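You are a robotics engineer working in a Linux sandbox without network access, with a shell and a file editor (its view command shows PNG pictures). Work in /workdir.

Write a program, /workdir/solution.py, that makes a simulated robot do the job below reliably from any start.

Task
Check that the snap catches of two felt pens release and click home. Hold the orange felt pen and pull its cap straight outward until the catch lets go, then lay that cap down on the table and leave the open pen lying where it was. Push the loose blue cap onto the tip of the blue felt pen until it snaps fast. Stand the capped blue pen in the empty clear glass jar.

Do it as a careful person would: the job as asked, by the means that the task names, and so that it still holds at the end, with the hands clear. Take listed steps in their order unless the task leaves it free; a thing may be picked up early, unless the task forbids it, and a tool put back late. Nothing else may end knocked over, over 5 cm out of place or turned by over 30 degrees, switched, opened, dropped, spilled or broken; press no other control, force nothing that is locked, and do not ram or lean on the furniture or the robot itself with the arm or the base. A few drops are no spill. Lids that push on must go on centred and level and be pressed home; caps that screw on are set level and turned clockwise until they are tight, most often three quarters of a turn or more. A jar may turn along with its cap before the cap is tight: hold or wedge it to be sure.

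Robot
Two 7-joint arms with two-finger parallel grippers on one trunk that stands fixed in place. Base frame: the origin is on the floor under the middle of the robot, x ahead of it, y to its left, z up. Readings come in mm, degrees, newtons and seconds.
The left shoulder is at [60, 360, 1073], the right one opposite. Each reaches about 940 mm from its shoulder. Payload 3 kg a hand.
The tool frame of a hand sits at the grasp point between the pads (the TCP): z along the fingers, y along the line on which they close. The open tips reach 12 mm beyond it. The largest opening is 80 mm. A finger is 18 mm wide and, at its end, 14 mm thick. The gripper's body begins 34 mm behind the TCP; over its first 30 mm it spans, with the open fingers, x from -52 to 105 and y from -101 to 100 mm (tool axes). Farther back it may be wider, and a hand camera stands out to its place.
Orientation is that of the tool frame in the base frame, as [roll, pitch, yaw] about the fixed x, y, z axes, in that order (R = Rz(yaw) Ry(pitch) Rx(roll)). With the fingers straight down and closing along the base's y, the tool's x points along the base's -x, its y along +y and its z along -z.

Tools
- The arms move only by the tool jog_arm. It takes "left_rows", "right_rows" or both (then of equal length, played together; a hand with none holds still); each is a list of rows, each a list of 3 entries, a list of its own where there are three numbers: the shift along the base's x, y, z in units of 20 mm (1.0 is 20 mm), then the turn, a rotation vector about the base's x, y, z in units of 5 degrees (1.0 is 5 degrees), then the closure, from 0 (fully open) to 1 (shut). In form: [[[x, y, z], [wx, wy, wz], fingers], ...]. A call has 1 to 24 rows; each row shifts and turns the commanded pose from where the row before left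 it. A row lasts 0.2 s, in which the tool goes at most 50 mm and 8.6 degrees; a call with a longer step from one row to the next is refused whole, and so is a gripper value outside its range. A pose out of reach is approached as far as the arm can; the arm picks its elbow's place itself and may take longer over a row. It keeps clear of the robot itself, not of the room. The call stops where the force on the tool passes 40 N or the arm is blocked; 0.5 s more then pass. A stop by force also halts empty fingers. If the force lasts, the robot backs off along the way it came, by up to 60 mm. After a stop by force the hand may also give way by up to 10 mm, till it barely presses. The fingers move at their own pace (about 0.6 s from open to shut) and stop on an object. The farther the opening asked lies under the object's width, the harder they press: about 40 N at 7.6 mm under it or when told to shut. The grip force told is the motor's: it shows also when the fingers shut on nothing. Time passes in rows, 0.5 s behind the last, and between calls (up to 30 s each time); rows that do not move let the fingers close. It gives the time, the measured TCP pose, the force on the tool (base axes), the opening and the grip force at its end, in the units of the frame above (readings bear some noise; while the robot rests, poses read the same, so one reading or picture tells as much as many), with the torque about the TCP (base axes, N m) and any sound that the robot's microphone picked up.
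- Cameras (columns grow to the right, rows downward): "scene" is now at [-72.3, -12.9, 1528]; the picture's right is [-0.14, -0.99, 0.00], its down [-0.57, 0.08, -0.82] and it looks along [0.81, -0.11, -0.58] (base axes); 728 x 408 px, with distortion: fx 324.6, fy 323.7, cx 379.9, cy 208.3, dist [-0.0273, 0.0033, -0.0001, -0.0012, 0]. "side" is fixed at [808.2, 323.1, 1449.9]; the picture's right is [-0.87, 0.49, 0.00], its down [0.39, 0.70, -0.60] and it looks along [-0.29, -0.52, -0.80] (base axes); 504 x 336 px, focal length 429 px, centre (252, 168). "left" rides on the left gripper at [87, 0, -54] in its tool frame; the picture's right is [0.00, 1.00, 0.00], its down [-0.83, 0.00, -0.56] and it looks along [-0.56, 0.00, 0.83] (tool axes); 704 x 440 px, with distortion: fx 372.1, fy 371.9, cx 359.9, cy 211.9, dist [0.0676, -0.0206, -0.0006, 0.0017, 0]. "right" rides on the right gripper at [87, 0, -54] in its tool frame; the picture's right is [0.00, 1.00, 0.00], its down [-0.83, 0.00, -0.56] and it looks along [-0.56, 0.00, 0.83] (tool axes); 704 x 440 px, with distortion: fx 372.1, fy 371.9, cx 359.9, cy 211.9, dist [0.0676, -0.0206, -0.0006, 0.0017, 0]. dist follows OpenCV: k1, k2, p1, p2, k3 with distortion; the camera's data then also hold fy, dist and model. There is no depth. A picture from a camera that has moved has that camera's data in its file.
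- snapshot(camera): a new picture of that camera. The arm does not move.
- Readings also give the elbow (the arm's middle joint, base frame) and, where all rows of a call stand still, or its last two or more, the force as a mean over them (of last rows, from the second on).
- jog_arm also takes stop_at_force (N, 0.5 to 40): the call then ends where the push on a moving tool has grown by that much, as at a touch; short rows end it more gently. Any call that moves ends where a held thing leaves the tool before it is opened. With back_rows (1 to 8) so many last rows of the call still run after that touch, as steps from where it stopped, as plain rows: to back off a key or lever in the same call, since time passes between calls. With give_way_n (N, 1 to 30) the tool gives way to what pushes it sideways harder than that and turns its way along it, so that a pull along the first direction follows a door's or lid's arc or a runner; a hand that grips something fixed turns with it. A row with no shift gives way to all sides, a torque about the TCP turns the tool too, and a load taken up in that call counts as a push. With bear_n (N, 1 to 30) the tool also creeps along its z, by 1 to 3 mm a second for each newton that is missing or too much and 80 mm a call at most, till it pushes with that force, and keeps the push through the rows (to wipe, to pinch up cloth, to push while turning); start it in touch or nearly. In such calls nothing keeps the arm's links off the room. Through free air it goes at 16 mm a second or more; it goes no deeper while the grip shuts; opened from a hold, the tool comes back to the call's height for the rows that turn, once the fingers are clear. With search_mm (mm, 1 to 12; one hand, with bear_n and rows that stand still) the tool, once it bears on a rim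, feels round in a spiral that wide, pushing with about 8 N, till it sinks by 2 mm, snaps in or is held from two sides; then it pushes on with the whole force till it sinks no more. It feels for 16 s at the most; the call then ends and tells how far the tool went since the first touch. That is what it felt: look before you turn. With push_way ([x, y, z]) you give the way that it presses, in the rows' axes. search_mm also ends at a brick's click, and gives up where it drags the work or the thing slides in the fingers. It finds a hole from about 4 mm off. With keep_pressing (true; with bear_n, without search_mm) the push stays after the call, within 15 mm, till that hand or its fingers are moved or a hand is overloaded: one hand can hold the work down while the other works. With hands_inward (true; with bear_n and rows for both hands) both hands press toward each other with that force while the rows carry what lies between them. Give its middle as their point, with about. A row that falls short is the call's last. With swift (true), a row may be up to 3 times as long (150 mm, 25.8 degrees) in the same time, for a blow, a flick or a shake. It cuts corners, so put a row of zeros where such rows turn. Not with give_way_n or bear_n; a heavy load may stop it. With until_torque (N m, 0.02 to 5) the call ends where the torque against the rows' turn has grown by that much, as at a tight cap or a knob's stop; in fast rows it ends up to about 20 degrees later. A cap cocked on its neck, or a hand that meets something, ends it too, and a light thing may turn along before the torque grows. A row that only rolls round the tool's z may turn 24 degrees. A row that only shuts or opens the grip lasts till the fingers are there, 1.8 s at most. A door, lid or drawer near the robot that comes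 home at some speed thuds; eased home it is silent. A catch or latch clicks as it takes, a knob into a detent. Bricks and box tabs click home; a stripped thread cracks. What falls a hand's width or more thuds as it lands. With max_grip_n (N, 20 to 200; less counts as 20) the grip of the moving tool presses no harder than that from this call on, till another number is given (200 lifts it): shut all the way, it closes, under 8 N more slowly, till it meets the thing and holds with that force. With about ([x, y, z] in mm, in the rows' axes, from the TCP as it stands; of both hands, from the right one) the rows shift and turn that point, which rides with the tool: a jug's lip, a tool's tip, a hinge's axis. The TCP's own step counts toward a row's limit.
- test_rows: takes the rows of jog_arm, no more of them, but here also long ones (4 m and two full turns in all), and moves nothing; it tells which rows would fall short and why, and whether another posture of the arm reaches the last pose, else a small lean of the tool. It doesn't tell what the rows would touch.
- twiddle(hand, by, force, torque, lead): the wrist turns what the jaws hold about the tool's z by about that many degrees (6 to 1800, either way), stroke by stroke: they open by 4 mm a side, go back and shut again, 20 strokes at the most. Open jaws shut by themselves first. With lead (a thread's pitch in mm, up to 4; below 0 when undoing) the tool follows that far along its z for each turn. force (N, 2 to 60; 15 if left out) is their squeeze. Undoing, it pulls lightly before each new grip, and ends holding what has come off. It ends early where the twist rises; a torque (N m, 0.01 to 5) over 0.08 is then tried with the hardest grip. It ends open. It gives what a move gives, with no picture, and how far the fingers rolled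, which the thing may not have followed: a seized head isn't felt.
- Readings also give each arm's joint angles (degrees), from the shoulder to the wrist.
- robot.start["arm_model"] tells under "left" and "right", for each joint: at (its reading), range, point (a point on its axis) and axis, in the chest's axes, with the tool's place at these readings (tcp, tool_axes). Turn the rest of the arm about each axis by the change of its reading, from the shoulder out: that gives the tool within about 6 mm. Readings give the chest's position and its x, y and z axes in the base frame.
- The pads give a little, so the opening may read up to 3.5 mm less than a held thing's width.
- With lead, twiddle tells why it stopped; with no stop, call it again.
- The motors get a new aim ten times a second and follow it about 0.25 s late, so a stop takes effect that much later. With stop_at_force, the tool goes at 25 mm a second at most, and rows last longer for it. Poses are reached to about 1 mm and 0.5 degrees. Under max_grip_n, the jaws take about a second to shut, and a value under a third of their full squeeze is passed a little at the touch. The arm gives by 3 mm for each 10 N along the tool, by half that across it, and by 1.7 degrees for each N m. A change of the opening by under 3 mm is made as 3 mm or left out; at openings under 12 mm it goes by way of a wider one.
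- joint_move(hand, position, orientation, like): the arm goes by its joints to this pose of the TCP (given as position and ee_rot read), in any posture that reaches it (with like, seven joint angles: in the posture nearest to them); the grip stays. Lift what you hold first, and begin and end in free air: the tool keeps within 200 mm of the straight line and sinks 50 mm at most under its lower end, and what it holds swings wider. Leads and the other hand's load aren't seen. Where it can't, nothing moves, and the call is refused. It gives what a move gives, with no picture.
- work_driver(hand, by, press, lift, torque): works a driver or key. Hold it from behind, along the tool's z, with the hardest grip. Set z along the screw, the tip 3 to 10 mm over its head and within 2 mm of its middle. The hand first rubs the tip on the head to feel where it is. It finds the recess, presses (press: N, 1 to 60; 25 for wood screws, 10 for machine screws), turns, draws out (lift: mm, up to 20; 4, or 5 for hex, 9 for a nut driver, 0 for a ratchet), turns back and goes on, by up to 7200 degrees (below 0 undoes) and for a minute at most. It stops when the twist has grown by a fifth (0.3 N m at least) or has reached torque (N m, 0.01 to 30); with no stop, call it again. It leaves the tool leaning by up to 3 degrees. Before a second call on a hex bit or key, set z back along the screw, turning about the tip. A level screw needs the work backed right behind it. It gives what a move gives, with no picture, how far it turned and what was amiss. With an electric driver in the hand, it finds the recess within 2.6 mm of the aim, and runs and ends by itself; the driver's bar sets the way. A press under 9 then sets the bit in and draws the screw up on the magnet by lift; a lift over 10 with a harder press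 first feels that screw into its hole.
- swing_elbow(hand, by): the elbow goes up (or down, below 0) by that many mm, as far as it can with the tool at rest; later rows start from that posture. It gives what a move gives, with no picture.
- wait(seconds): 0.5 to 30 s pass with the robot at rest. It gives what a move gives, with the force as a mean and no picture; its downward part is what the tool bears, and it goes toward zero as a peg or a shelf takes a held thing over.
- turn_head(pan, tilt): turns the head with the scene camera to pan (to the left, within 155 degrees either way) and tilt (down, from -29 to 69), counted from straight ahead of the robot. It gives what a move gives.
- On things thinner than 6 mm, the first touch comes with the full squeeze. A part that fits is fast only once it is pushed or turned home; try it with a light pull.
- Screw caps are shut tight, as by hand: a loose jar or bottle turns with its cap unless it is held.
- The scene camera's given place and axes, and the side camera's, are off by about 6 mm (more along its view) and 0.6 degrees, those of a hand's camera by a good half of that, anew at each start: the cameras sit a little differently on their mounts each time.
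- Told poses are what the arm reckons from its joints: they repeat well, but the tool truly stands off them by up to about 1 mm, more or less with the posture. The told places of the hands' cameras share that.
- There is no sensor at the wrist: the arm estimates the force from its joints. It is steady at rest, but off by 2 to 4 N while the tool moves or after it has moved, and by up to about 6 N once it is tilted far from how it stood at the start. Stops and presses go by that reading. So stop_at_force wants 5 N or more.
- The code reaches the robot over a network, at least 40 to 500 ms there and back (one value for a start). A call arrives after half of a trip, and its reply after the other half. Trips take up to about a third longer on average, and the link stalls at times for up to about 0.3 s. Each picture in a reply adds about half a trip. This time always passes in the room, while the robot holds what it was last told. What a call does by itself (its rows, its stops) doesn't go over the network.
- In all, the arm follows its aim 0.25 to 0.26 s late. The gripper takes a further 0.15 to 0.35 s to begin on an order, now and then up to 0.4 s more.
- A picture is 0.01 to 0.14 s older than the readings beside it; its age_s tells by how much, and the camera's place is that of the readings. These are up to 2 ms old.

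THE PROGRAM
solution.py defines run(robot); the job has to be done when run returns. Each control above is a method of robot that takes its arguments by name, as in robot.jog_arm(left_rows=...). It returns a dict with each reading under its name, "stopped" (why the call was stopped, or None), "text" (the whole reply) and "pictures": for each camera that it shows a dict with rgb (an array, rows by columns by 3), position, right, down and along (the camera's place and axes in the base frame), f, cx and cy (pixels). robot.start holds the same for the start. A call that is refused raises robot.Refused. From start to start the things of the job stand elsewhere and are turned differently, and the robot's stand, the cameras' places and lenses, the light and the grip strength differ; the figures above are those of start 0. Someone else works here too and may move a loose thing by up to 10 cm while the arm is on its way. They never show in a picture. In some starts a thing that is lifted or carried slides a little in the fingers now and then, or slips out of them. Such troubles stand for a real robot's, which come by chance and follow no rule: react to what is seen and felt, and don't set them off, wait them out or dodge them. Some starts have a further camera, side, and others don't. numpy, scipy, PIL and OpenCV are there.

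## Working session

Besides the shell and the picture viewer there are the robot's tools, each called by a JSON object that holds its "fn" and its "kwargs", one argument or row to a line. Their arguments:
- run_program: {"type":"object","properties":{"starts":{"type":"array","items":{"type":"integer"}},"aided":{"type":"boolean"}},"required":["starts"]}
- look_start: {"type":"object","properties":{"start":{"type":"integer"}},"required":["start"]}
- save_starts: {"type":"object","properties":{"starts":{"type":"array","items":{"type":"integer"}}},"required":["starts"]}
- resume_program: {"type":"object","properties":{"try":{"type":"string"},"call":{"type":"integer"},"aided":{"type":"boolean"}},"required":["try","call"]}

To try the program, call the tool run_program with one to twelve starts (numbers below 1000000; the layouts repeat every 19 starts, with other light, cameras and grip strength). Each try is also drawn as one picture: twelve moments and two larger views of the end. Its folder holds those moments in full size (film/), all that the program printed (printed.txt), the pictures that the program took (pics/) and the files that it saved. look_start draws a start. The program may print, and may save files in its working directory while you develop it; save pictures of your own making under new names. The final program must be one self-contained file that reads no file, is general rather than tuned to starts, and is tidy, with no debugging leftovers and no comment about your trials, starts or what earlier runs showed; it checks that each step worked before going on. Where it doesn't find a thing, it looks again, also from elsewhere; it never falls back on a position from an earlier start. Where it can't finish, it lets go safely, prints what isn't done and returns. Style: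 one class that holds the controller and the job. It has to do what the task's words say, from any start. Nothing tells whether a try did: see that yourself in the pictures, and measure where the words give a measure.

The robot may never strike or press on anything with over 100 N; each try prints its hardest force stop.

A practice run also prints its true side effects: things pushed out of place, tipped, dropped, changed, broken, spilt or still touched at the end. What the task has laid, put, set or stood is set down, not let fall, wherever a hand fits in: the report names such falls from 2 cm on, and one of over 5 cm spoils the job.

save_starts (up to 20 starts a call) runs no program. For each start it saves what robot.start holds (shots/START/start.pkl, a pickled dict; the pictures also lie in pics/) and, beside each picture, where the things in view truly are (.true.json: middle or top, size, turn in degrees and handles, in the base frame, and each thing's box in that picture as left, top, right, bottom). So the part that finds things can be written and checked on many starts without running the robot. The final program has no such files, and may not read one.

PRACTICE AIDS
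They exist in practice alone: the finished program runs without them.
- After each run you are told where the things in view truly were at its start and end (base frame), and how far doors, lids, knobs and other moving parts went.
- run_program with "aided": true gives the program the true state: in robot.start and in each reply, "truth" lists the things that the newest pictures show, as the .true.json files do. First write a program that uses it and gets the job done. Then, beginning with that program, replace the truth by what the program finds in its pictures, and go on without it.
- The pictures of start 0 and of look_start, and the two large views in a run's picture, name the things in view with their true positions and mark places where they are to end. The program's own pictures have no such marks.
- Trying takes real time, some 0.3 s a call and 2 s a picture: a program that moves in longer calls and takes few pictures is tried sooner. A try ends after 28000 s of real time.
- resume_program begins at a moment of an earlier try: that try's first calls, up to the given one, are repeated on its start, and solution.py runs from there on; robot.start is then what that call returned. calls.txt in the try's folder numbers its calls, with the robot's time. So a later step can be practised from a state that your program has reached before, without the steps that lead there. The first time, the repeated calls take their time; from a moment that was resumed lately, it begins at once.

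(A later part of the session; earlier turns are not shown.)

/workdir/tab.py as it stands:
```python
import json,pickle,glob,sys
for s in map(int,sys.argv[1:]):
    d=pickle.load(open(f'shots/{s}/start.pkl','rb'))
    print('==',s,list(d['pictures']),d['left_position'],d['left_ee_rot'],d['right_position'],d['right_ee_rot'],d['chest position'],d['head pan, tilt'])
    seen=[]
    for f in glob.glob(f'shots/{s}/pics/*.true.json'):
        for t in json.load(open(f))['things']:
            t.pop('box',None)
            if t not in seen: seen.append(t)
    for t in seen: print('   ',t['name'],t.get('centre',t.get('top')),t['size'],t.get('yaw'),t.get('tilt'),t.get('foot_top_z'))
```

```bash
cd /workdir; sed -i "s/t\['size'\]/t.get('size',t)/" tab.py; python3 tab.py $(seq 1 19)
```

```text
== 1 ['scene', 'right', 'left', 'side'] [584.7, 277.8, 946.6] [-180.0, 0.0, -180.0] [667.4, -188.4, 957.4] [-180.0, 0.0, -180.0] [-0.1, -0.1, 1072.8] [-2.5, 38.7]
    felt pen [716.0, 146.0, 727.0] [14.0, 14.0, 128.0] -90.0 89 [719.0, 736.0]
    felt pen [716.0, -150.0, 727.0] [14.0, 14.0, 128.0] -90.0 90 [720.0, 734.0]
    water jar [743.0, 218.0, 724.0] [49.0, 49.0] 79.0 None None
    felt pen lid [700.0, -80.0, 739.0] [16.0, 16.0, 39.0] -90.0 0 [720.0, 759.0]
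    water jar [743.0, 218.0, 762.0] [72.0, 72.0, 85.0] 79.0 0 [720.0, 805.0]
    felt pen lid [665.0, 144.0, 728.0] [16.0, 16.0, 39.0] -90.0 89 [718.0, 738.0]
    wooden disc [946.0, -152.0, 722.0] [90.0, 90.0, 5.0] -90.0 0 [720.0, 725.0]
    spin art machine on-off key [913.0, -371.0, 755.0] {'name': 'spin art machine on-off key', 'centre': [913.0, -371.0, 755.0], 'handles': [[913.0, -371.0, 759.0]], 'moves': 'slides', 'axis': [0.0, 0.0, -1.0], 'now': -0.0, 'shut_open': [0.0, 4.0]} None None None
    rechargeable cell [1035.0, -239.0, 768.0] [33.0, 33.0, 60.0] -90.0 0 [738.0, 798.0]
    blank plywood gift tag [930.0, 168.0, 721.0] [125.0, 76.0, 2.0] -90.0 0 [720.0, 722.0]
    scratch art board [942.0, 340.0, 721.0] [110.0, 85.0, 3.0] -90.0 0 [720.0, 723.0]
    craft stick frame [970.0, 0.0, 722.0] [114.0, 114.0, 4.0] -90.0 0 [720.0, 724.0]
    wooden disc [1046.0, -152.0, 722.0] [90.0, 90.0, 5.0] -90.0 0 [720.0, 725.0]
== 2 ['scene', 'right', 'left', 'side'] [522.9, 314.1, 1001.7] [-180.0, -0.1, -180.0] [520.5, -219.8, 969.2] [180.0, 0.0, -180.0] [0.0, -0.1, 1072.9] [-7.4, 64.3]
    felt pen [316.0, 146.0, 727.0] [14.0, 14.0, 128.0] -90.0 89 [719.0, 736.0]
    felt pen [316.0, -150.0, 727.0] [14.0, 14.0, 128.0] -90.0 90 [720.0, 734.0]
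    water jar [468.0, 64.0, 724.0] [49.0, 49.0] -171.0 None None
    rechargeable cell [635.0, -239.0, 768.0] [33.0, 33.0, 60.0] -90.0 0 [738.0, 798.0]
    wooden disc [546.0, -152.0, 722.0] [90.0, 90.0, 5.0] -90.0 0 [720.0, 725.0]
    spin art machine on-off key [513.0, -371.0, 755.0] {'name': 'spin art machine on-off key', 'centre': [513.0, -371.0, 755.0], 'handles': [[513.0, -371.0, 759.0]], 'moves': 'slides', 'axis': [0.0, 0.0, -1.0], 'now': -0.0, 'shut_open': [0.0, 4.0]} None None None
    spin art machine turntable [635.0, -365.0, 758.0] {'name': 'spin art machine turntable', 'centre': [635.0, -365.0, 758.0], 'moves': 'turns', 'axis': [0.0, 0.0, 1.0], 'pivot': [635.0, -365.0, 755.0], 'now': 0.0, 'shut_open': [0.0, 360.0]} None None None
    scratch art board [542.0, 340.0, 721.0] [110.0, 85.0, 3.0] -90.0 0 [720.0, 723.0]
    wooden disc [646.0, -152.0, 722.0] [90.0, 90.0, 5.0] -90.0 0 [720.0, 725.0]
    spin art machine [617.0, -356.0, 769.0] [281.0, 244.0, 98.0] -90.0 0 [720.0, 818.0]
    wooden stylus [602.0, 340.0, 724.0] [130.0, 10.0, 9.0] -90.0 0 [720.0, 729.0]
    glue gun trigger [675.0, -26.0, 812.0] {'name': 'glue gun trigger', 'centre': [675.0, -26.0, 812.0], 'handles': [[675.0, -30.0, 812.0]], 'moves': 'slides', 'axis': [0.0, 1.0, 0.0], 'now': -0.0, 'shut_open': [0.0, 8.0]} None None None
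    glue stick lid [742.0, 324.0, 796.0] [24.0, 23.0, 25.0] -147.0 0 [783.0, 808.0]
    clay slug [670.0, 300.0, 735.0] [36.0, 36.0, 30.0] -90.0 0 [720.0, 750.0]
    clay slug [670.0, 248.0, 735.0] [36.0, 36.0, 30.0] -90.0 0 [720.0, 750.0]
    glue gun [675.0, -7.0, 796.0] [183.0, 50.0, 152.0] -90.0 0 [720.0, 872.0]
== 3 ['scene', 'right', 'left', 'side'] [603.9, 203.1, 993.2] [-180.0, 0.0, 180.0] [533.1, -371.3, 1038.0] [180.0, 0.0, 179.9] [0.1, -0.2, 1073.2] [7.7, 47.2]
    felt pen [716.0, 97.0, 727.0] [14.0, 14.0, 128.0] -90.0 89 [719.0, 736.0]
    felt pen [716.0, -200.0, 727.0] [14.0, 14.0, 128.0] -90.0 90 [720.0, 734.0]
    water jar [845.0, -199.0, 724.0] [49.0, 49.0] -135.0 None None
    felt pen lid [665.0, 94.0, 728.0] [16.0, 16.0, 39.0] -90.0 89 [718.0, 738.0]
    felt pen lid [700.0, -130.0, 739.0] [16.0, 16.0, 39.0] -90.0 0 [720.0, 759.0]
    blank plywood gift tag [930.0, 118.0, 721.0] [125.0, 76.0, 2.0] -90.0 0 [720.0, 722.0]
    scratch art board [942.0, 290.0, 721.0] [110.0, 85.0, 3.0] -90.0 0 [720.0, 723.0]
== 4 ['scene', 'right', 'left', 'side'] [532.6, 234.1, 938.2] [180.0, 0.1, -179.9] [598.7, -314.7, 1029.1] [-180.0, 0.1, -180.0] [0.0, -0.0, 1072.9] [16.9, 47.9]
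    felt pen [716.0, 97.0, 727.0] [14.0, 14.0, 128.0] -90.0 89 [719.0, 736.0]
    felt pen [716.0, -200.0, 727.0] [14.0, 14.0, 128.0] -90.0 90 [720.0, 734.0]
    water jar [832.0, -90.0, 724.0] [49.0, 49.0] 62.0 None None
    felt pen lid [665.0, 94.0, 728.0] [16.0, 16.0, 39.0] -90.0 89 [718.0, 738.0]
    felt pen lid [700.0, -130.0, 739.0] [16.0, 16.0, 39.0] -90.0 0 [720.0, 759.0]
    water jar [832.0, -90.0, 762.0] [72.0, 72.0, 85.0] 62.0 0 [720.0, 805.0]
    spin art machine on-off key [913.0, -421.0, 755.0] {'name': 'spin art machine on-off key', 'centre': [913.0, -421.0, 755.0], 'handles': [[913.0, -421.0, 759.0]], 'moves': 'slides', 'axis': [0.0, 0.0, -1.0], 'now': -0.0, 'shut_open': [0.0, 4.0]} None None None
== 5 ['scene', 'right', 'left', 'side'] [601.7, 229.4, 997.7] [-180.0, 0.0, -180.0] [608.7, -212.3, 1030.0] [180.0, 0.0, -180.0] [-0.1, 0.0, 1073.1] [16.5, 52.0]
    felt pen [716.0, 147.0, 727.0] [14.0, 14.0, 128.0] -90.0 89 [719.0, 736.0]
    felt pen [716.0, -150.0, 727.0] [14.0, 14.0, 128.0] -90.0 90 [720.0, 734.0]
    water jar [822.0, 60.0, 724.0] [49.0, 49.0] -42.0 None None
    felt pen lid [665.0, 144.0, 728.0] [16.0, 16.0, 39.0] -90.0 89 [718.0, 738.0]
    felt pen lid [700.0, -80.0, 739.0] [16.0, 16.0, 39.0] -90.0 0 [720.0, 759.0]
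    water jar [822.0, 60.0, 762.0] [72.0, 72.0, 85.0] -42.0 0 [720.0, 805.0]
    blank plywood gift tag [930.0, 168.0, 721.0] [125.0, 76.0, 2.0] -90.0 0 [720.0, 722.0]
    spin art machine on-off key [913.0, -371.0, 755.0] {'name': 'spin art machine on-off key', 'centre': [913.0, -371.0, 755.0], 'handles': [[913.0, -371.0, 759.0]], 'moves': 'slides', 'axis': [0.0, 0.0, -1.0], 'now': -0.0, 'shut_open': [0.0, 4.0]} None None None
== 6 ['scene', 'right', 'left', 'side'] [619.0, 315.6, 998.2] [-180.0, 0.0, -180.0] [489.1, -169.5, 964.7] [-180.0, 0.1, 180.0] [-0.0, -0.2, 1073.0] [-23.0, 59.7]
    felt pen [716.0, 146.0, 727.0] [14.0, 14.0, 128.0] -90.0 89 [719.0, 736.0]
    felt pen [716.0, -150.0, 727.0] [14.0, 14.0, 128.0] -90.0 90 [720.0, 734.0]
    water jar [814.0, 17.0, 724.0] [49.0, 49.0] -39.0 None None
    felt pen lid [700.0, -80.0, 739.0] [16.0, 16.0, 39.0] -90.0 0 [720.0, 759.0]
    felt pen lid [665.0, 144.0, 728.0] [16.0, 16.0, 39.0] -90.0 89 [718.0, 738.0]
    scratch art board [942.0, 340.0, 721.0] [110.0, 85.0, 3.0] -90.0 0 [720.0, 723.0]
    water jar [814.0, 17.0, 762.0] [72.0, 72.0, 85.0] -39.0 0 [720.0, 805.0]
    blank plywood gift tag [930.0, 168.0, 721.0] [125.0, 76.0, 2.0] -90.0 0 [720.0, 722.0]
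== 7 ['scene', 'right', 'left', 'side'] [518.9, 150.9, 972.5] [-180.0, 0.1, 179.9] [540.1, -297.1, 947.5] [-180.0, 0.0, 180.0] [0.0, -0.1, 1073.1] [-20.5, 36.4]
    felt pen [716.0, 147.0, 727.0] [14.0, 14.0, 128.0] -90.0 89 [719.0, 736.0]
    felt pen [716.0, -150.0, 727.0] [14.0, 14.0, 128.0] -90.0 90 [720.0, 734.0]
    water jar [772.0, -63.0, 724.0] [49.0, 49.0] 65.0 None None
    felt pen lid [665.0, 144.0, 728.0] [16.0, 16.0, 39.0] -90.0 89 [718.0, 738.0]
    felt pen lid [700.0, -80.0, 739.0] [16.0, 16.0, 39.0] -90.0 0 [720.0, 759.0]
    water jar [772.0, -63.0, 762.0] [72.0, 72.0, 85.0] 65.0 0 [720.0, 805.0]
    spin art machine on-off key [913.0, -371.0, 755.0] {'name': 'spin art machine on-off key', 'centre': [913.0, -371.0, 755.0], 'handles': [[913.0, -371.0, 759.0]], 'moves': 'slides', 'axis': [0.0, 0.0, -1.0], 'now': -0.0, 'shut_open': [0.0, 4.0]} None None None
== 8 ['scene', 'right', 'left', 'side'] [519.4, 279.5, 1002.2] [180.0, 0.0, -179.9] [638.0, -255.3, 1005.6] [180.0, 0.1, -180.0] [-0.0, -0.0, 1073.1] [-3.4, 48.8]
    felt pen [666.0, 146.0, 727.0] [14.0, 14.0, 128.0] -90.0 89 [719.0, 736.0]
    felt pen [666.0, -150.0, 727.0] [14.0, 14.0, 128.0] -90.0 90 [720.0, 734.0]
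    water jar [698.0, 12.0, 724.0] [49.0, 49.0] -19.0 None None
    felt pen lid [650.0, -80.0, 739.0] [16.0, 16.0, 39.0] -90.0 0 [720.0, 759.0]
    felt pen lid [615.0, 144.0, 728.0] [16.0, 16.0, 39.0] -90.0 89 [718.0, 738.0]
    spin art machine on-off key [863.0, -371.0, 755.0] {'name': 'spin art machine on-off key', 'centre': [863.0, -371.0, 755.0], 'handles': [[863.0, -371.0, 759.0]], 'moves': 'slides', 'axis': [0.0, 0.0, -1.0], 'now': -0.0, 'shut_open': [0.0, 4.0]} None None None
    water jar [698.0, 12.0, 762.0] [72.0, 72.0, 85.0] -19.0 0 [720.0, 805.0]
    wooden disc [896.0, -152.0, 722.0] [90.0, 90.0, 5.0] -90.0 0 [720.0, 725.0]
    rechargeable cell [985.0, -239.0, 768.0] [33.0, 33.0, 60.0] -90.0 0 [738.0, 798.0]
    spin art machine turntable [985.0, -365.0, 758.0] {'name': 'spin art machine turntable', 'centre': [985.0, -365.0, 758.0], 'moves': 'turns', 'axis': [0.0, 0.0, 1.0], 'pivot': [985.0, -365.0, 755.0], 'now': 0.0, 'shut_open': [0.0, 360.0]} None None None
    spin art machine [967.0, -356.0, 769.0] [281.0, 244.0, 98.0] -90.0 0 [720.0, 818.0]
== 9 ['scene', 'right', 'left', 'side'] [499.3, 230.2, 1000.7] [179.9, -0.2, 179.6] [498.7, -234.1, 1016.0] [180.0, 0.1, -180.0] [-0.0, 0.0, 1073.0] [-4.5, 45.8]
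    felt pen [666.0, 146.0, 727.0] [14.0, 14.0, 128.0] -90.0 89 [719.0, 736.0]
    felt pen [666.0, -150.0, 727.0] [14.0, 14.0, 128.0] -90.0 90 [720.0, 734.0]
    water jar [788.0, 45.0, 724.0] [49.0, 49.0] 91.0 None None
    felt pen lid [615.0, 144.0, 728.0] [16.0, 16.0, 39.0] -90.0 89 [718.0, 738.0]
    felt pen lid [650.0, -80.0, 739.0] [16.0, 16.0, 39.0] -90.0 0 [720.0, 759.0]
    water jar [788.0, 45.0, 762.0] [72.0, 72.0, 85.0] 91.0 0 [720.0, 805.0]
== 10 ['scene', 'right', 'left', 'side'] [568.3, 252.6, 999.8] [180.0, 0.0, 180.0] [525.1, -210.9, 959.0] [-180.0, 0.0, -180.0] [-0.1, -0.1, 1073.1] [-15.0, 59.7]
    felt pen [666.0, 197.0, 727.0] [14.0, 14.0, 128.0] -90.0 89 [719.0, 736.0]
    felt pen [666.0, -100.0, 727.0] [14.0, 14.0, 128.0] -90.0 90 [720.0, 734.0]
    water jar [681.0, 110.0, 724.0] [49.0, 49.0] -144.0 None None
    felt pen lid [615.0, 194.0, 728.0] [16.0, 16.0, 39.0] -90.0 89 [718.0, 738.0]
    water jar [681.0, 110.0, 762.0] [72.0, 72.0, 85.0] -144.0 0 [720.0, 805.0]
    felt pen lid [650.0, -30.0, 739.0] [16.0, 16.0, 39.0] -90.0 0 [720.0, 759.0]
    spin art machine on-off key [863.0, -321.0, 755.0] {'name': 'spin art machine on-off key', 'centre': [863.0, -321.0, 755.0], 'handles': [[863.0, -321.0, 759.0]], 'moves': 'slides', 'axis': [0.0, 0.0, -1.0], 'now': -0.0, 'shut_open': [0.0, 4.0]} None None None
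    blank plywood gift tag [880.0, 218.0, 721.0] [125.0, 76.0, 2.0] -90.0 0 [720.0, 722.0]
    scratch art board [892.0, 390.0, 721.0] [110.0, 85.0, 3.0] -90.0 0 [720.0, 723.0]
== 11 ['scene', 'right', 'left', 'side'] [509.4, 264.3, 968.1] [180.0, -0.1, -180.0] [659.6, -228.8, 990.8] [180.0, -0.1, 179.9] [0.1, -0.1, 1073.3] [-18.2, 44.3]
    felt pen [666.0, 146.0, 727.0] [14.0, 14.0, 128.0] -90.0 89 [719.0, 736.0]
    felt pen [666.0, -150.0, 727.0] [14.0, 14.0, 128.0] -90.0 90 [720.0, 734.0]
    water jar [638.0, 12.0, 724.0] [49.0, 49.0] 167.0 None None
    felt pen lid [615.0, 144.0, 728.0] [16.0, 16.0, 39.0] -90.0 89 [718.0, 738.0]
    felt pen lid [650.0, -80.0, 739.0] [16.0, 16.0, 39.0] -90.0 0 [720.0, 759.0]
    water jar [638.0, 12.0, 762.0] [72.0, 72.0, 85.0] 167.0 0 [720.0, 805.0]
    spin art machine on-off key [863.0, -371.0, 755.0] {'name': 'spin art machine on-off key', 'centre': [863.0, -371.0, 755.0], 'handles': [[863.0, -371.0, 759.0]], 'moves': 'slides', 'axis': [0.0, 0.0, -1.0], 'now': -0.0, 'shut_open': [0.0, 4.0]} None None None
    wooden disc [896.0, -152.0, 722.0] [90.0, 90.0, 5.0] -90.0 0 [720.0, 725.0]
    rechargeable cell [985.0, -239.0, 768.0] [33.0, 33.0, 60.0] -90.0 0 [738.0, 798.0]
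    spin art machine turntable [985.0, -365.0, 758.0] {'name': 'spin art machine turntable', 'centre': [985.0, -365.0, 758.0], 'moves': 'turns', 'axis': [0.0, 0.0, 1.0], 'pivot': [985.0, -365.0, 755.0], 'now': 0.0, 'shut_open': [0.0, 360.0]} None None None
    spin art machine [967.0, -356.0, 769.0] [281.0, 244.0, 98.0] -90.0 0 [720.0, 818.0]
    wooden disc [996.0, -152.0, 722.0] [90.0, 90.0, 5.0] -90.0 0 [720.0, 725.0]
    craft stick frame [920.0, 0.0, 722.0] [114.0, 114.0, 4.0] -90.0 0 [720.0, 724.0]
== 12 ['scene', 'right', 'left', 'side'] [507.5, 173.6, 978.3] [-179.9, 0.0, 179.8] [550.0, -267.5, 949.6] [180.0, -0.1, -180.0] [-0.1, 0.0, 1072.9] [-13.4, 42.9]
    felt pen [666.0, 96.0, 727.0] [14.0, 14.0, 128.0] -90.0 89 [719.0, 736.0]
    felt pen [666.0, -200.0, 727.0] [14.0, 14.0, 128.0] -90.0 90 [720.0, 734.0]
    water jar [762.0, -84.0, 724.0] [49.0, 49.0] 102.0 None None
    felt pen lid [650.0, -130.0, 739.0] [16.0, 16.0, 39.0] -90.0 0 [720.0, 759.0]
    felt pen lid [615.0, 94.0, 728.0] [16.0, 16.0, 39.0] -90.0 89 [718.0, 738.0]
    water jar [762.0, -84.0, 762.0] [72.0, 72.0, 85.0] 102.0 0 [720.0, 805.0]
    spin art machine on-off key [863.0, -421.0, 755.0] {'name': 'spin art machine on-off key', 'centre': [863.0, -421.0, 755.0], 'handles': [[863.0, -421.0, 759.0]], 'moves': 'slides', 'axis': [0.0, 0.0, -1.0], 'now': -0.0, 'shut_open': [0.0, 4.0]} None None None
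    wooden disc [896.0, -202.0, 722.0] [90.0, 90.0, 5.0] -90.0 0 [720.0, 725.0]
== 13 ['scene', 'right', 'left', 'side'] [542.4, 260.3, 967.8] [180.0, 0.0, -180.0] [592.5, -215.0, 1029.5] [-180.0, 0.0, -180.0] [-0.1, 0.1, 1073.2] [-13.0, 38.0]
    felt pen [666.0, 146.0, 727.0] [14.0, 14.0, 128.0] -90.0 89 [719.0, 736.0]
    felt pen [666.0, -150.0, 727.0] [14.0, 14.0, 128.0] -90.0 90 [720.0, 734.0]
    water jar [705.0, 42.0, 724.0] [49.0, 49.0] 72.0 None None
    felt pen lid [615.0, 144.0, 728.0] [16.0, 16.0, 39.0] -90.0 89 [718.0, 738.0]
    felt pen lid [650.0, -80.0, 739.0] [16.0, 16.0, 39.0] -90.0 0 [720.0, 759.0]
    water jar [705.0, 42.0, 762.0] [72.0, 72.0, 85.0] 72.0 0 [720.0, 805.0]
    spin art machine on-off key [863.0, -371.0, 755.0] {'name': 'spin art machine on-off key', 'centre': [863.0, -371.0, 755.0], 'handles': [[863.0, -371.0, 759.0]], 'moves': 'slides', 'axis': [0.0, 0.0, -1.0], 'now': -0.0, 'shut_open': [0.0, 4.0]} None None None
    blank plywood gift tag [880.0, 168.0, 721.0] [125.0, 76.0, 2.0] -90.0 0 [720.0, 722.0]
    scratch art board [892.0, 340.0, 721.0] [110.0, 85.0, 3.0] -90.0 0 [720.0, 723.0]
    wooden disc [896.0, -152.0, 722.0] [90.0, 90.0, 5.0] -90.0 0 [720.0, 725.0]
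== 14 ['scene', 'right', 'left', 'side'] [610.7, 285.3, 971.1] [-179.9, -0.1, -180.0] [582.0, -290.1, 1031.3] [-180.0, 0.0, 180.0] [0.0, 0.1, 1073.1] [22.0, 58.6]
    felt pen [716.0, 147.0, 727.0] [14.0, 14.0, 128.0] -90.0 89 [719.0, 736.0]
    felt pen [716.0, -150.0, 727.0] [14.0, 14.0, 128.0] -90.0 90 [720.0, 734.0]
    water jar [853.0, -26.0, 724.0] [49.0, 49.0] 14.0 None None
    felt pen lid [665.0, 144.0, 728.0] [16.0, 16.0, 39.0] -90.0 89 [718.0, 738.0]
    felt pen lid [700.0, -80.0, 739.0] [16.0, 16.0, 39.0] -90.0 0 [720.0, 759.0]
    scratch art board [942.0, 340.0, 721.0] [110.0, 85.0, 3.0] -90.0 0 [720.0, 723.0]
    blank plywood gift tag [930.0, 168.0, 721.0] [125.0, 76.0, 2.0] -90.0 0 [720.0, 722.0]
    spin art machine on-off key [913.0, -371.0, 755.0] {'name': 'spin art machine on-off key', 'centre': [913.0, -371.0, 755.0], 'handles': [[913.0, -371.0, 759.0]], 'moves': 'slides', 'axis': [0.0, 0.0, -1.0], 'now': -0.0, 'shut_open': [0.0, 4.0]} None None None
    water jar [853.0, -26.0, 762.0] [72.0, 72.0, 85.0] 14.0 0 [720.0, 805.0]
== 15 ['scene', 'right', 'left', 'side'] [638.6, 166.5, 978.8] [180.0, 0.0, -180.0] [530.8, -266.5, 1009.4] [180.0, 0.0, 180.0] [-0.1, -0.0, 1072.9] [7.7, 46.9]
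    felt pen [716.0, 96.0, 727.0] [14.0, 14.0, 128.0] -90.0 89 [719.0, 736.0]
    felt pen [716.0, -200.0, 727.0] [14.0, 14.0, 128.0] -90.0 90 [720.0, 734.0]
    water jar [674.0, -60.0, 724.0] [49.0, 49.0] 163.0 None None
    felt pen lid [665.0, 94.0, 728.0] [16.0, 16.0, 39.0] -90.0 89 [718.0, 738.0]
    water jar [674.0, -60.0, 762.0] [72.0, 72.0, 85.0] 163.0 0 [720.0, 805.0]
    felt pen lid [700.0, -130.0, 739.0] [16.0, 16.0, 39.0] -90.0 0 [720.0, 759.0]
    blank plywood gift tag [930.0, 118.0, 721.0] [125.0, 76.0, 2.0] -90.0 0 [720.0, 722.0]
    scratch art board [942.0, 290.0, 721.0] [110.0, 85.0, 3.0] -90.0 0 [720.0, 723.0]
== 16 ['scene', 'right', 'left', 'side'] [558.4, 259.8, 937.9] [180.0, 0.0, 180.0] [632.4, -280.2, 988.3] [-180.0, 0.0, -180.0] [-0.0, 0.1, 1073.0] [0.1, 45.5]
    felt pen [716.0, 146.0, 727.0] [14.0, 14.0, 128.0] -90.0 89 [719.0, 736.0]
    felt pen [716.0, -150.0, 727.0] [14.0, 14.0, 128.0] -90.0 90 [720.0, 734.0]
    water jar [689.0, -5.0, 724.0] [49.0, 49.0] 16.0 None None
    felt pen lid [665.0, 144.0, 728.0] [16.0, 16.0, 39.0] -90.0 89 [718.0, 738.0]
    felt pen lid [700.0, -80.0, 739.0] [16.0, 16.0, 39.0] -90.0 0 [720.0, 759.0]
    water jar [689.0, -5.0, 762.0] [72.0, 72.0, 85.0] 16.0 0 [720.0, 805.0]
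    spin art machine on-off key [913.0, -371.0, 755.0] {'name': 'spin art machine on-off key', 'centre': [913.0, -371.0, 755.0], 'handles': [[913.0, -371.0, 759.0]], 'moves': 'slides', 'axis': [0.0, 0.0, -1.0], 'now': -0.0, 'shut_open': [0.0, 4.0]} None None None
    wooden disc [946.0, -152.0, 722.0] [90.0, 90.0, 5.0] -90.0 0 [720.0, 725.0]
    blank plywood gift tag [930.0, 168.0, 721.0] [125.0, 76.0, 2.0] -90.0 0 [720.0, 722.0]
    scratch art board [942.0, 340.0, 721.0] [110.0, 85.0, 3.0] -90.0 0 [720.0, 723.0]
== 17 ['scene', 'right', 'left', 'side'] [557.8, 143.4, 1044.0] [180.0, 0.0, -180.0] [507.5, -220.3, 938.8] [-180.0, 0.0, 180.0] [0.2, -0.2, 1072.8] [-0.1, 35.9]
    felt pen [666.0, 147.0, 727.0] [14.0, 14.0, 128.0] -90.0 89 [719.0, 736.0]
    felt pen [666.0, -150.0, 727.0] [14.0, 14.0, 128.0] -90.0 90 [720.0, 734.0]
    water jar [792.0, -121.0, 724.0] [49.0, 49.0] 177.0 None None
    felt pen lid [650.0, -80.0, 739.0] [16.0, 16.0, 39.0] -90.0 0 [720.0, 759.0]
    felt pen lid [615.0, 144.0, 728.0] [16.0, 16.0, 39.0] -90.0 89 [718.0, 738.0]
    water jar [792.0, -121.0, 762.0] [72.0, 72.0, 85.0] 177.0 0 [720.0, 805.0]
    spin art machine on-off key [863.0, -371.0, 755.0] {'name': 'spin art machine on-off key', 'centre': [863.0, -371.0, 755.0], 'handles': [[863.0, -371.0, 759.0]], 'moves': 'slides', 'axis': [0.0, 0.0, -1.0], 'now': -0.0, 'shut_open': [0.0, 4.0]} None None None
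    wooden disc [896.0, -152.0, 722.0] [90.0, 90.0, 5.0] -90.0 0 [720.0, 725.0]
== 18 ['scene', 'right', 'left', 'side'] [541.3, 232.9, 962.6] [180.0, 0.1, -180.0] [652.9, -144.1, 1013.6] [-180.0, 0.0, 180.0] [0.1, 0.0, 1073.0] [21.2, 51.3]
    felt pen [666.0, 197.0, 727.0] [14.0, 14.0, 128.0] -90.0 89 [719.0, 736.0]
    felt pen [666.0, -100.0, 727.0] [14.0, 14.0, 128.0] -90.0 90 [720.0, 734.0]
    water jar [743.0, 112.0, 724.0] [49.0, 49.0] -105.0 None None
    felt pen lid [615.0, 194.0, 728.0] [16.0, 16.0, 39.0] -90.0 89 [718.0, 738.0]
    felt pen lid [650.0, -30.0, 739.0] [16.0, 16.0, 39.0] -90.0 0 [720.0, 759.0]
    water jar [743.0, 112.0, 762.0] [72.0, 72.0, 85.0] -105.0 0 [720.0, 805.0]
    spin art machine on-off key [863.0, -321.0, 755.0] {'name': 'spin art machine on-off key', 'centre': [863.0, -321.0, 755.0], 'handles': [[863.0, -321.0, 759.0]], 'moves': 'slides', 'axis': [0.0, 0.0, -1.0], 'now': -0.0, 'shut_open': [0.0, 4.0]} None None None
    wooden disc [896.0, -102.0, 722.0] [90.0, 90.0, 5.0] -90.0 0 [720.0, 725.0]
    rechargeable cell [985.0, -189.0, 768.0] [33.0, 33.0, 60.0] -90.0 0 [738.0, 798.0]
    blank plywood gift tag [880.0, 218.0, 721.0] [125.0, 76.0, 2.0] -90.0 0 [720.0, 722.0]
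    craft stick frame [920.0, 50.0, 722.0] [114.0, 114.0, 4.0] -90.0 0 [720.0, 724.0]
== 19 ['scene', 'right', 'left', 'side'] [657.0, 182.7, 988.1] [-180.0, 0.0, 180.0] [508.8, -232.4, 1015.4] [-179.9, 0.0, -179.9] [-0.1, -0.0, 1073.0] [-23.5, 41.4]
    felt pen [666.0, 97.0, 727.0] [14.0, 14.0, 128.0] -90.0 89 [719.0, 736.0]
    felt pen [666.0, -200.0, 727.0] [14.0, 14.0, 128.0] -90.0 90 [720.0, 734.0]
    water jar [740.0, -109.0, 724.0] [49.0, 49.0] -16.0 None None
    felt pen lid [615.0, 94.0, 728.0] [16.0, 16.0, 39.0] -90.0 89 [718.0, 738.0]
    felt pen lid [650.0, -130.0, 739.0] [16.0, 16.0, 39.0] -90.0 0 [720.0, 759.0]
    blank plywood gift tag [880.0, 118.0, 721.0] [125.0, 76.0, 2.0] -90.0 0 [720.0, 722.0]
    water jar [740.0, -109.0, 762.0] [72.0, 72.0, 85.0] -16.0 0 [720.0, 805.0]
    scratch art board [892.0, 290.0, 721.0] [110.0, 85.0, 3.0] -90.0 0 [720.0, 723.0]
    wooden stylus [952.0, 290.0, 724.0] [130.0, 10.0, 9.0] -90.0 0 [720.0, 729.0]
    ink pad [972.0, 118.0, 726.0] [85.0, 60.0, 13.0] -90.0 0 [720.0, 733.0]
    craft stick frame [920.0, -50.0, 722.0] [114.0, 114.0, 4.0] -90.0 0 [720.0, 724.0]
    fish picture disc [940.0, 390.0, 721.0] [58.0, 58.0, 2.0] -90.0 0 [720.0, 722.0]
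    clay slug [1020.0, 198.0, 735.0] [36.0, 36.0, 30.0] -90.0 0 [720.0, 750.0]
    clay slug [1020.0, 250.0, 735.0] [36.0, 36.0, 30.0] -90.0 0 [720.0, 750.0]
```

```bash
cd /workdir; cat > mont.py <<'E'
import sys,pickle,numpy as np,cv2
from PIL import Image
def mont(ims,cols,scale=1.0):
    h=max(i.shape[0] for i in ims);w=max(i.shape[1] for i in ims)
    rows=(len(ims)+cols-1)//cols
    o=np.zeros((rows*h,cols*w,3),np.uint8)
    for k,i in enumerate(ims):
        o[(k//cols)*h:(k//cols)*h+i.shape[0],(k%cols)*w:(k%cols)*w+i.shape[1]]=i
    if scale!=1: o=cv2.resize(o,None,fx=scale,fy=scale,interpolation=cv2.INTER_AREA if scale<1 else cv2.INTER_CUBIC)
    return o
if __name__=='__main__':
    cam=sys.argv[1]
    ims=[]
    for s in sys.argv[2:]:
        d=pickle.load(open(f'shots/{s}/start.pkl','rb'))
        if cam not in d['pictures']: continue
        im=d['pictures'][cam]['rgb'].copy()
        cv2.putText(im,s,(5,25),0,0.8,(255,255,0),2)
        ims.append(im)
    Image.fromarray(mont(ims,3)).save('m.png')
E
python3 mont.py scene 1 2 3 4 5 6 7 8 9; cp m.png m1.png; python3 mont.py right 1 2 3 4 5 6 7 9 10;cp m.png m2.png; python3 mont.py left 1 2 3 4 5 6 7 9 10;cp m.png m3.png
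```

```text
(no output)
```

View /workdir/m1.png

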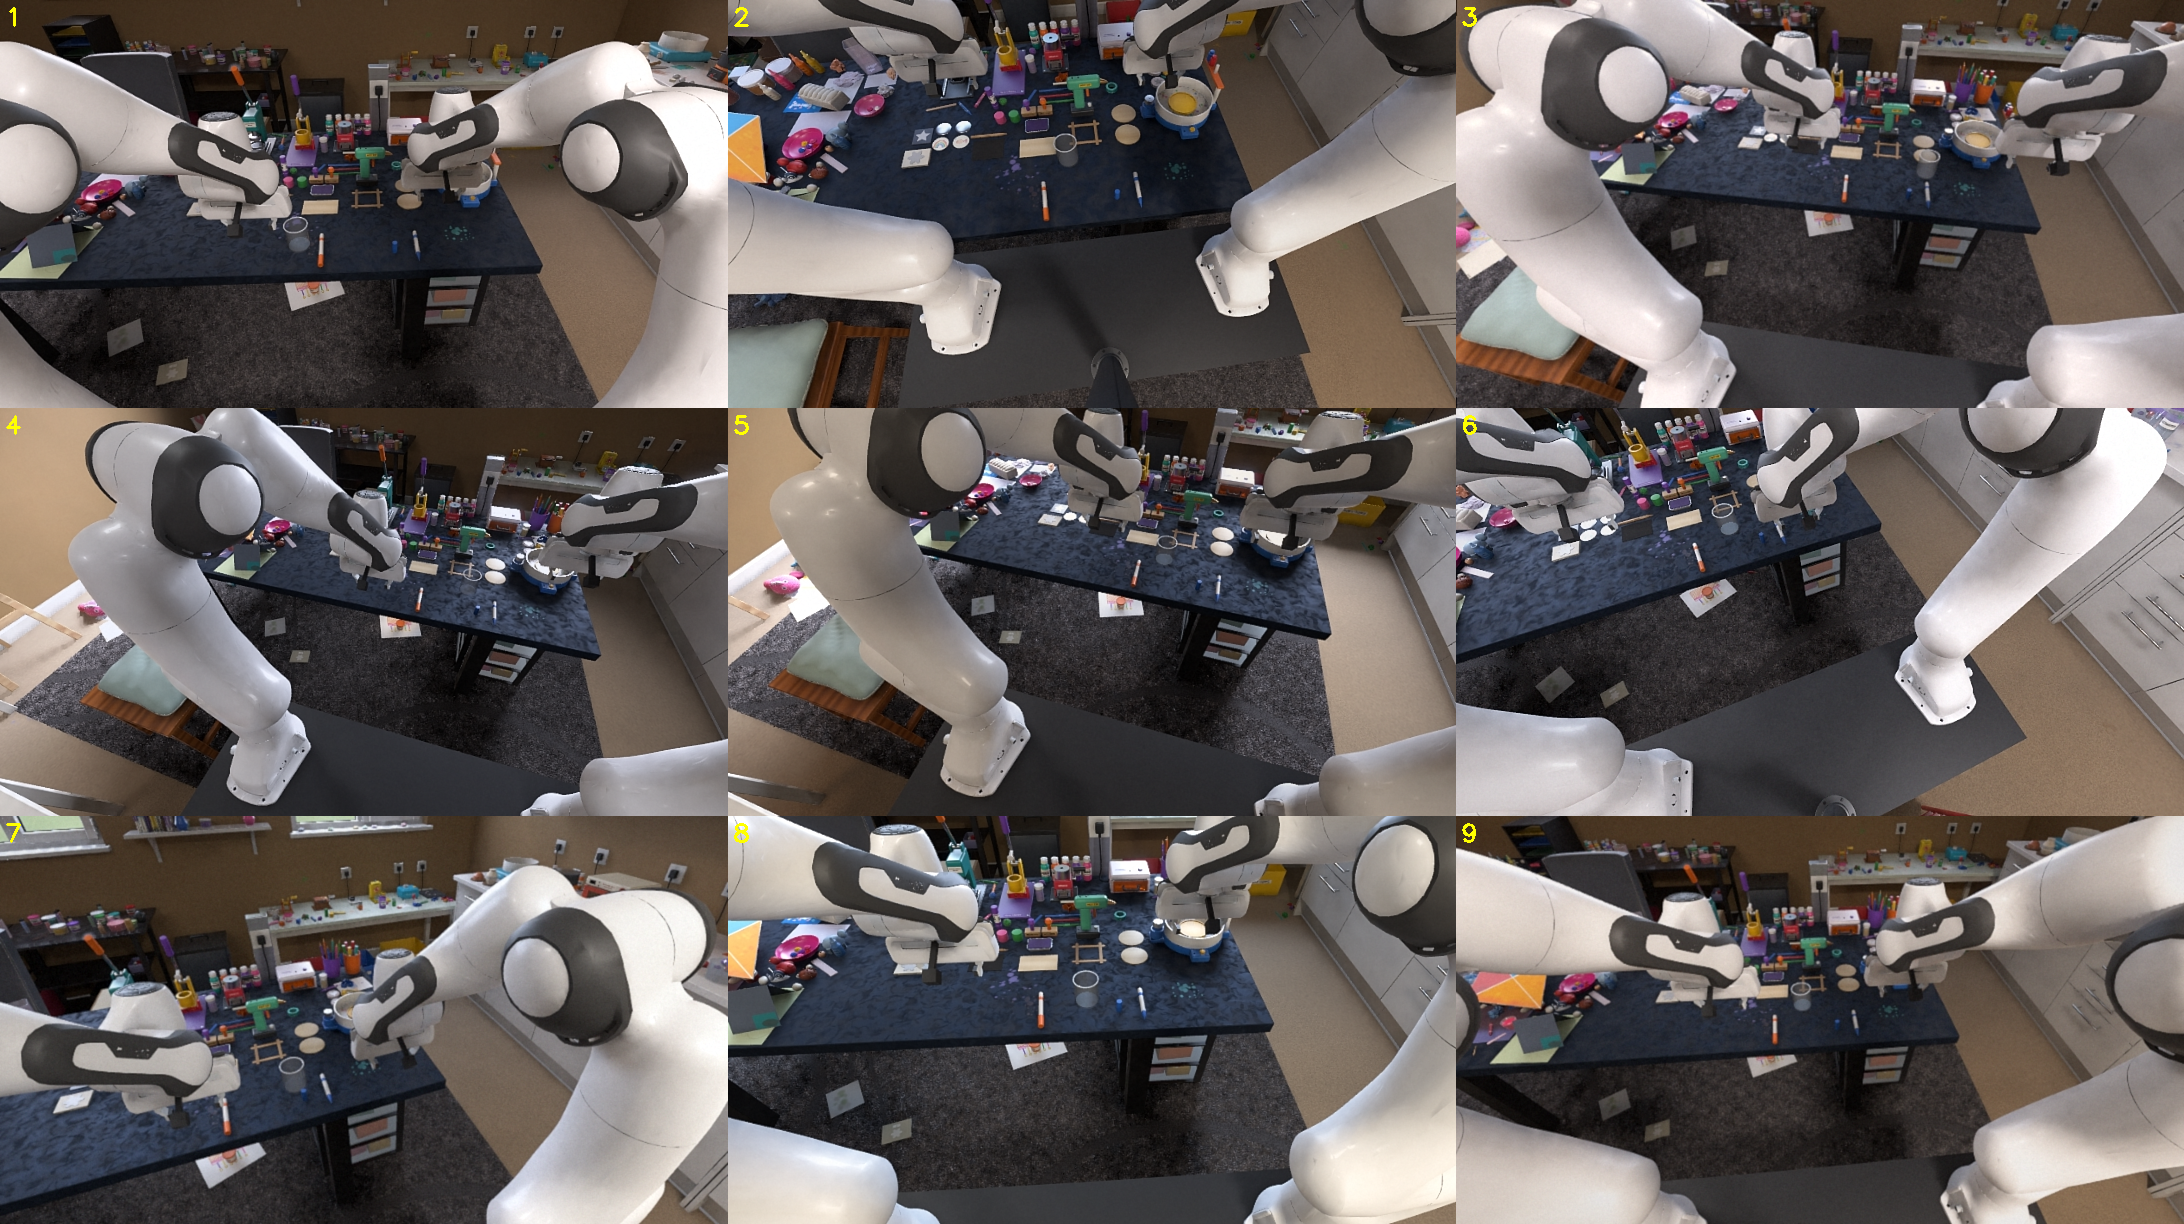

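View /workdir/m2.png

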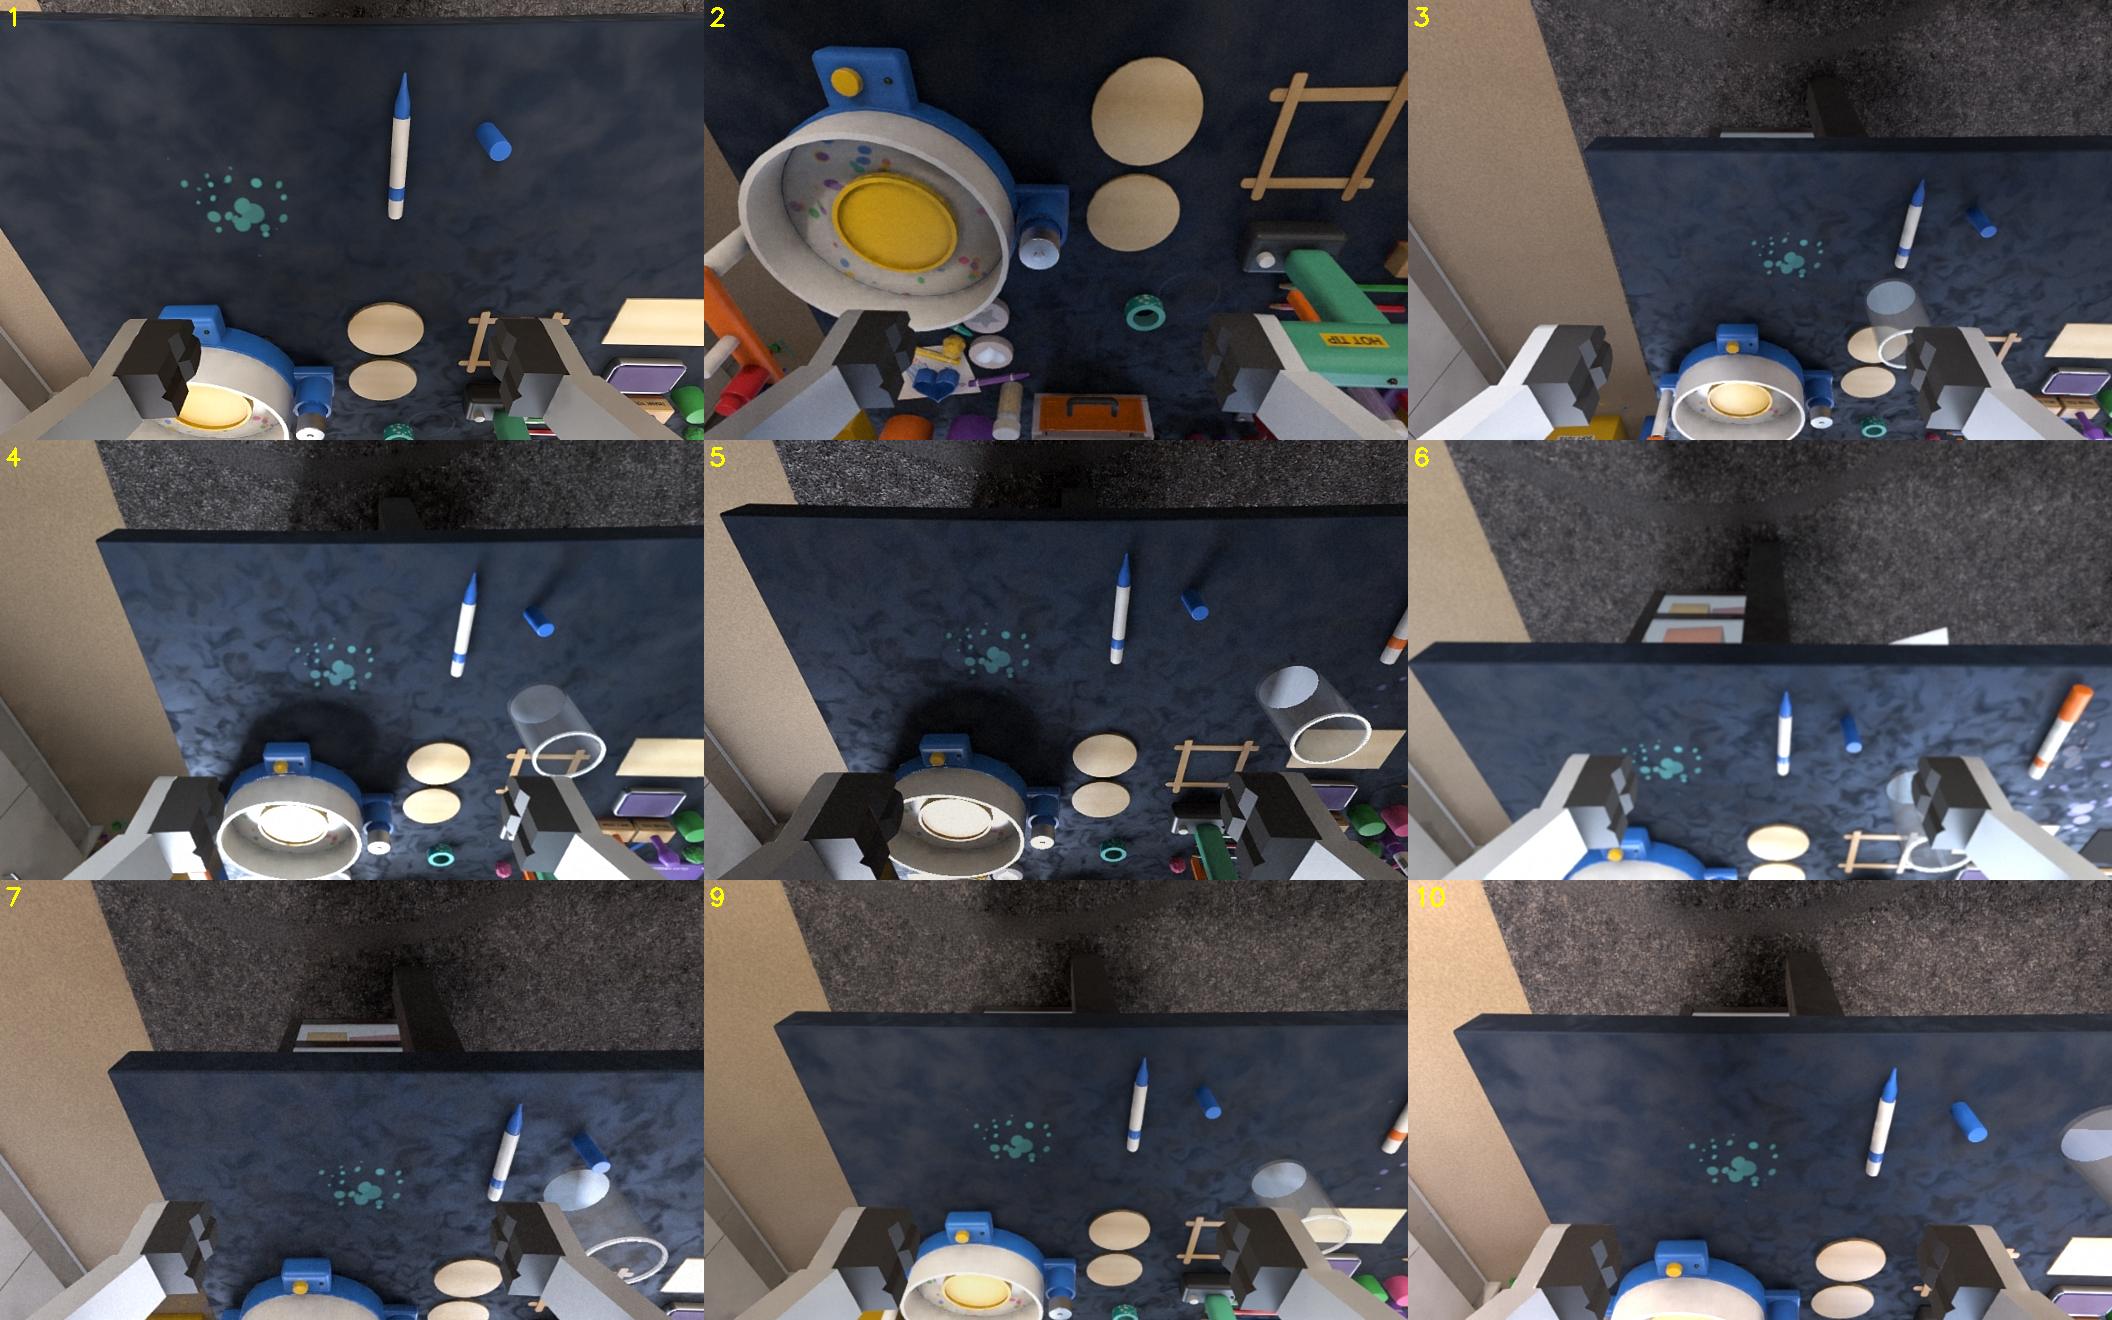

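```bash
cd /workdir; python3 -c "
from PIL import Image
a=Image.open('shots/1/pics/000_right.png').crop((340,50,560,240)).resize((1100,950),Image.BICUBIC)
b=Image.open('shots/4/pics/000_left.png')
print(b.size)
o=Image.new('RGB',(1804,950));o.paste(a,(0,0));o.paste(b,(1100,0));o.paste(Image.open('shots/1/pics/000_left.png'),(1100,440));o.save('m.png')
"
```

```text
(704, 440)
```

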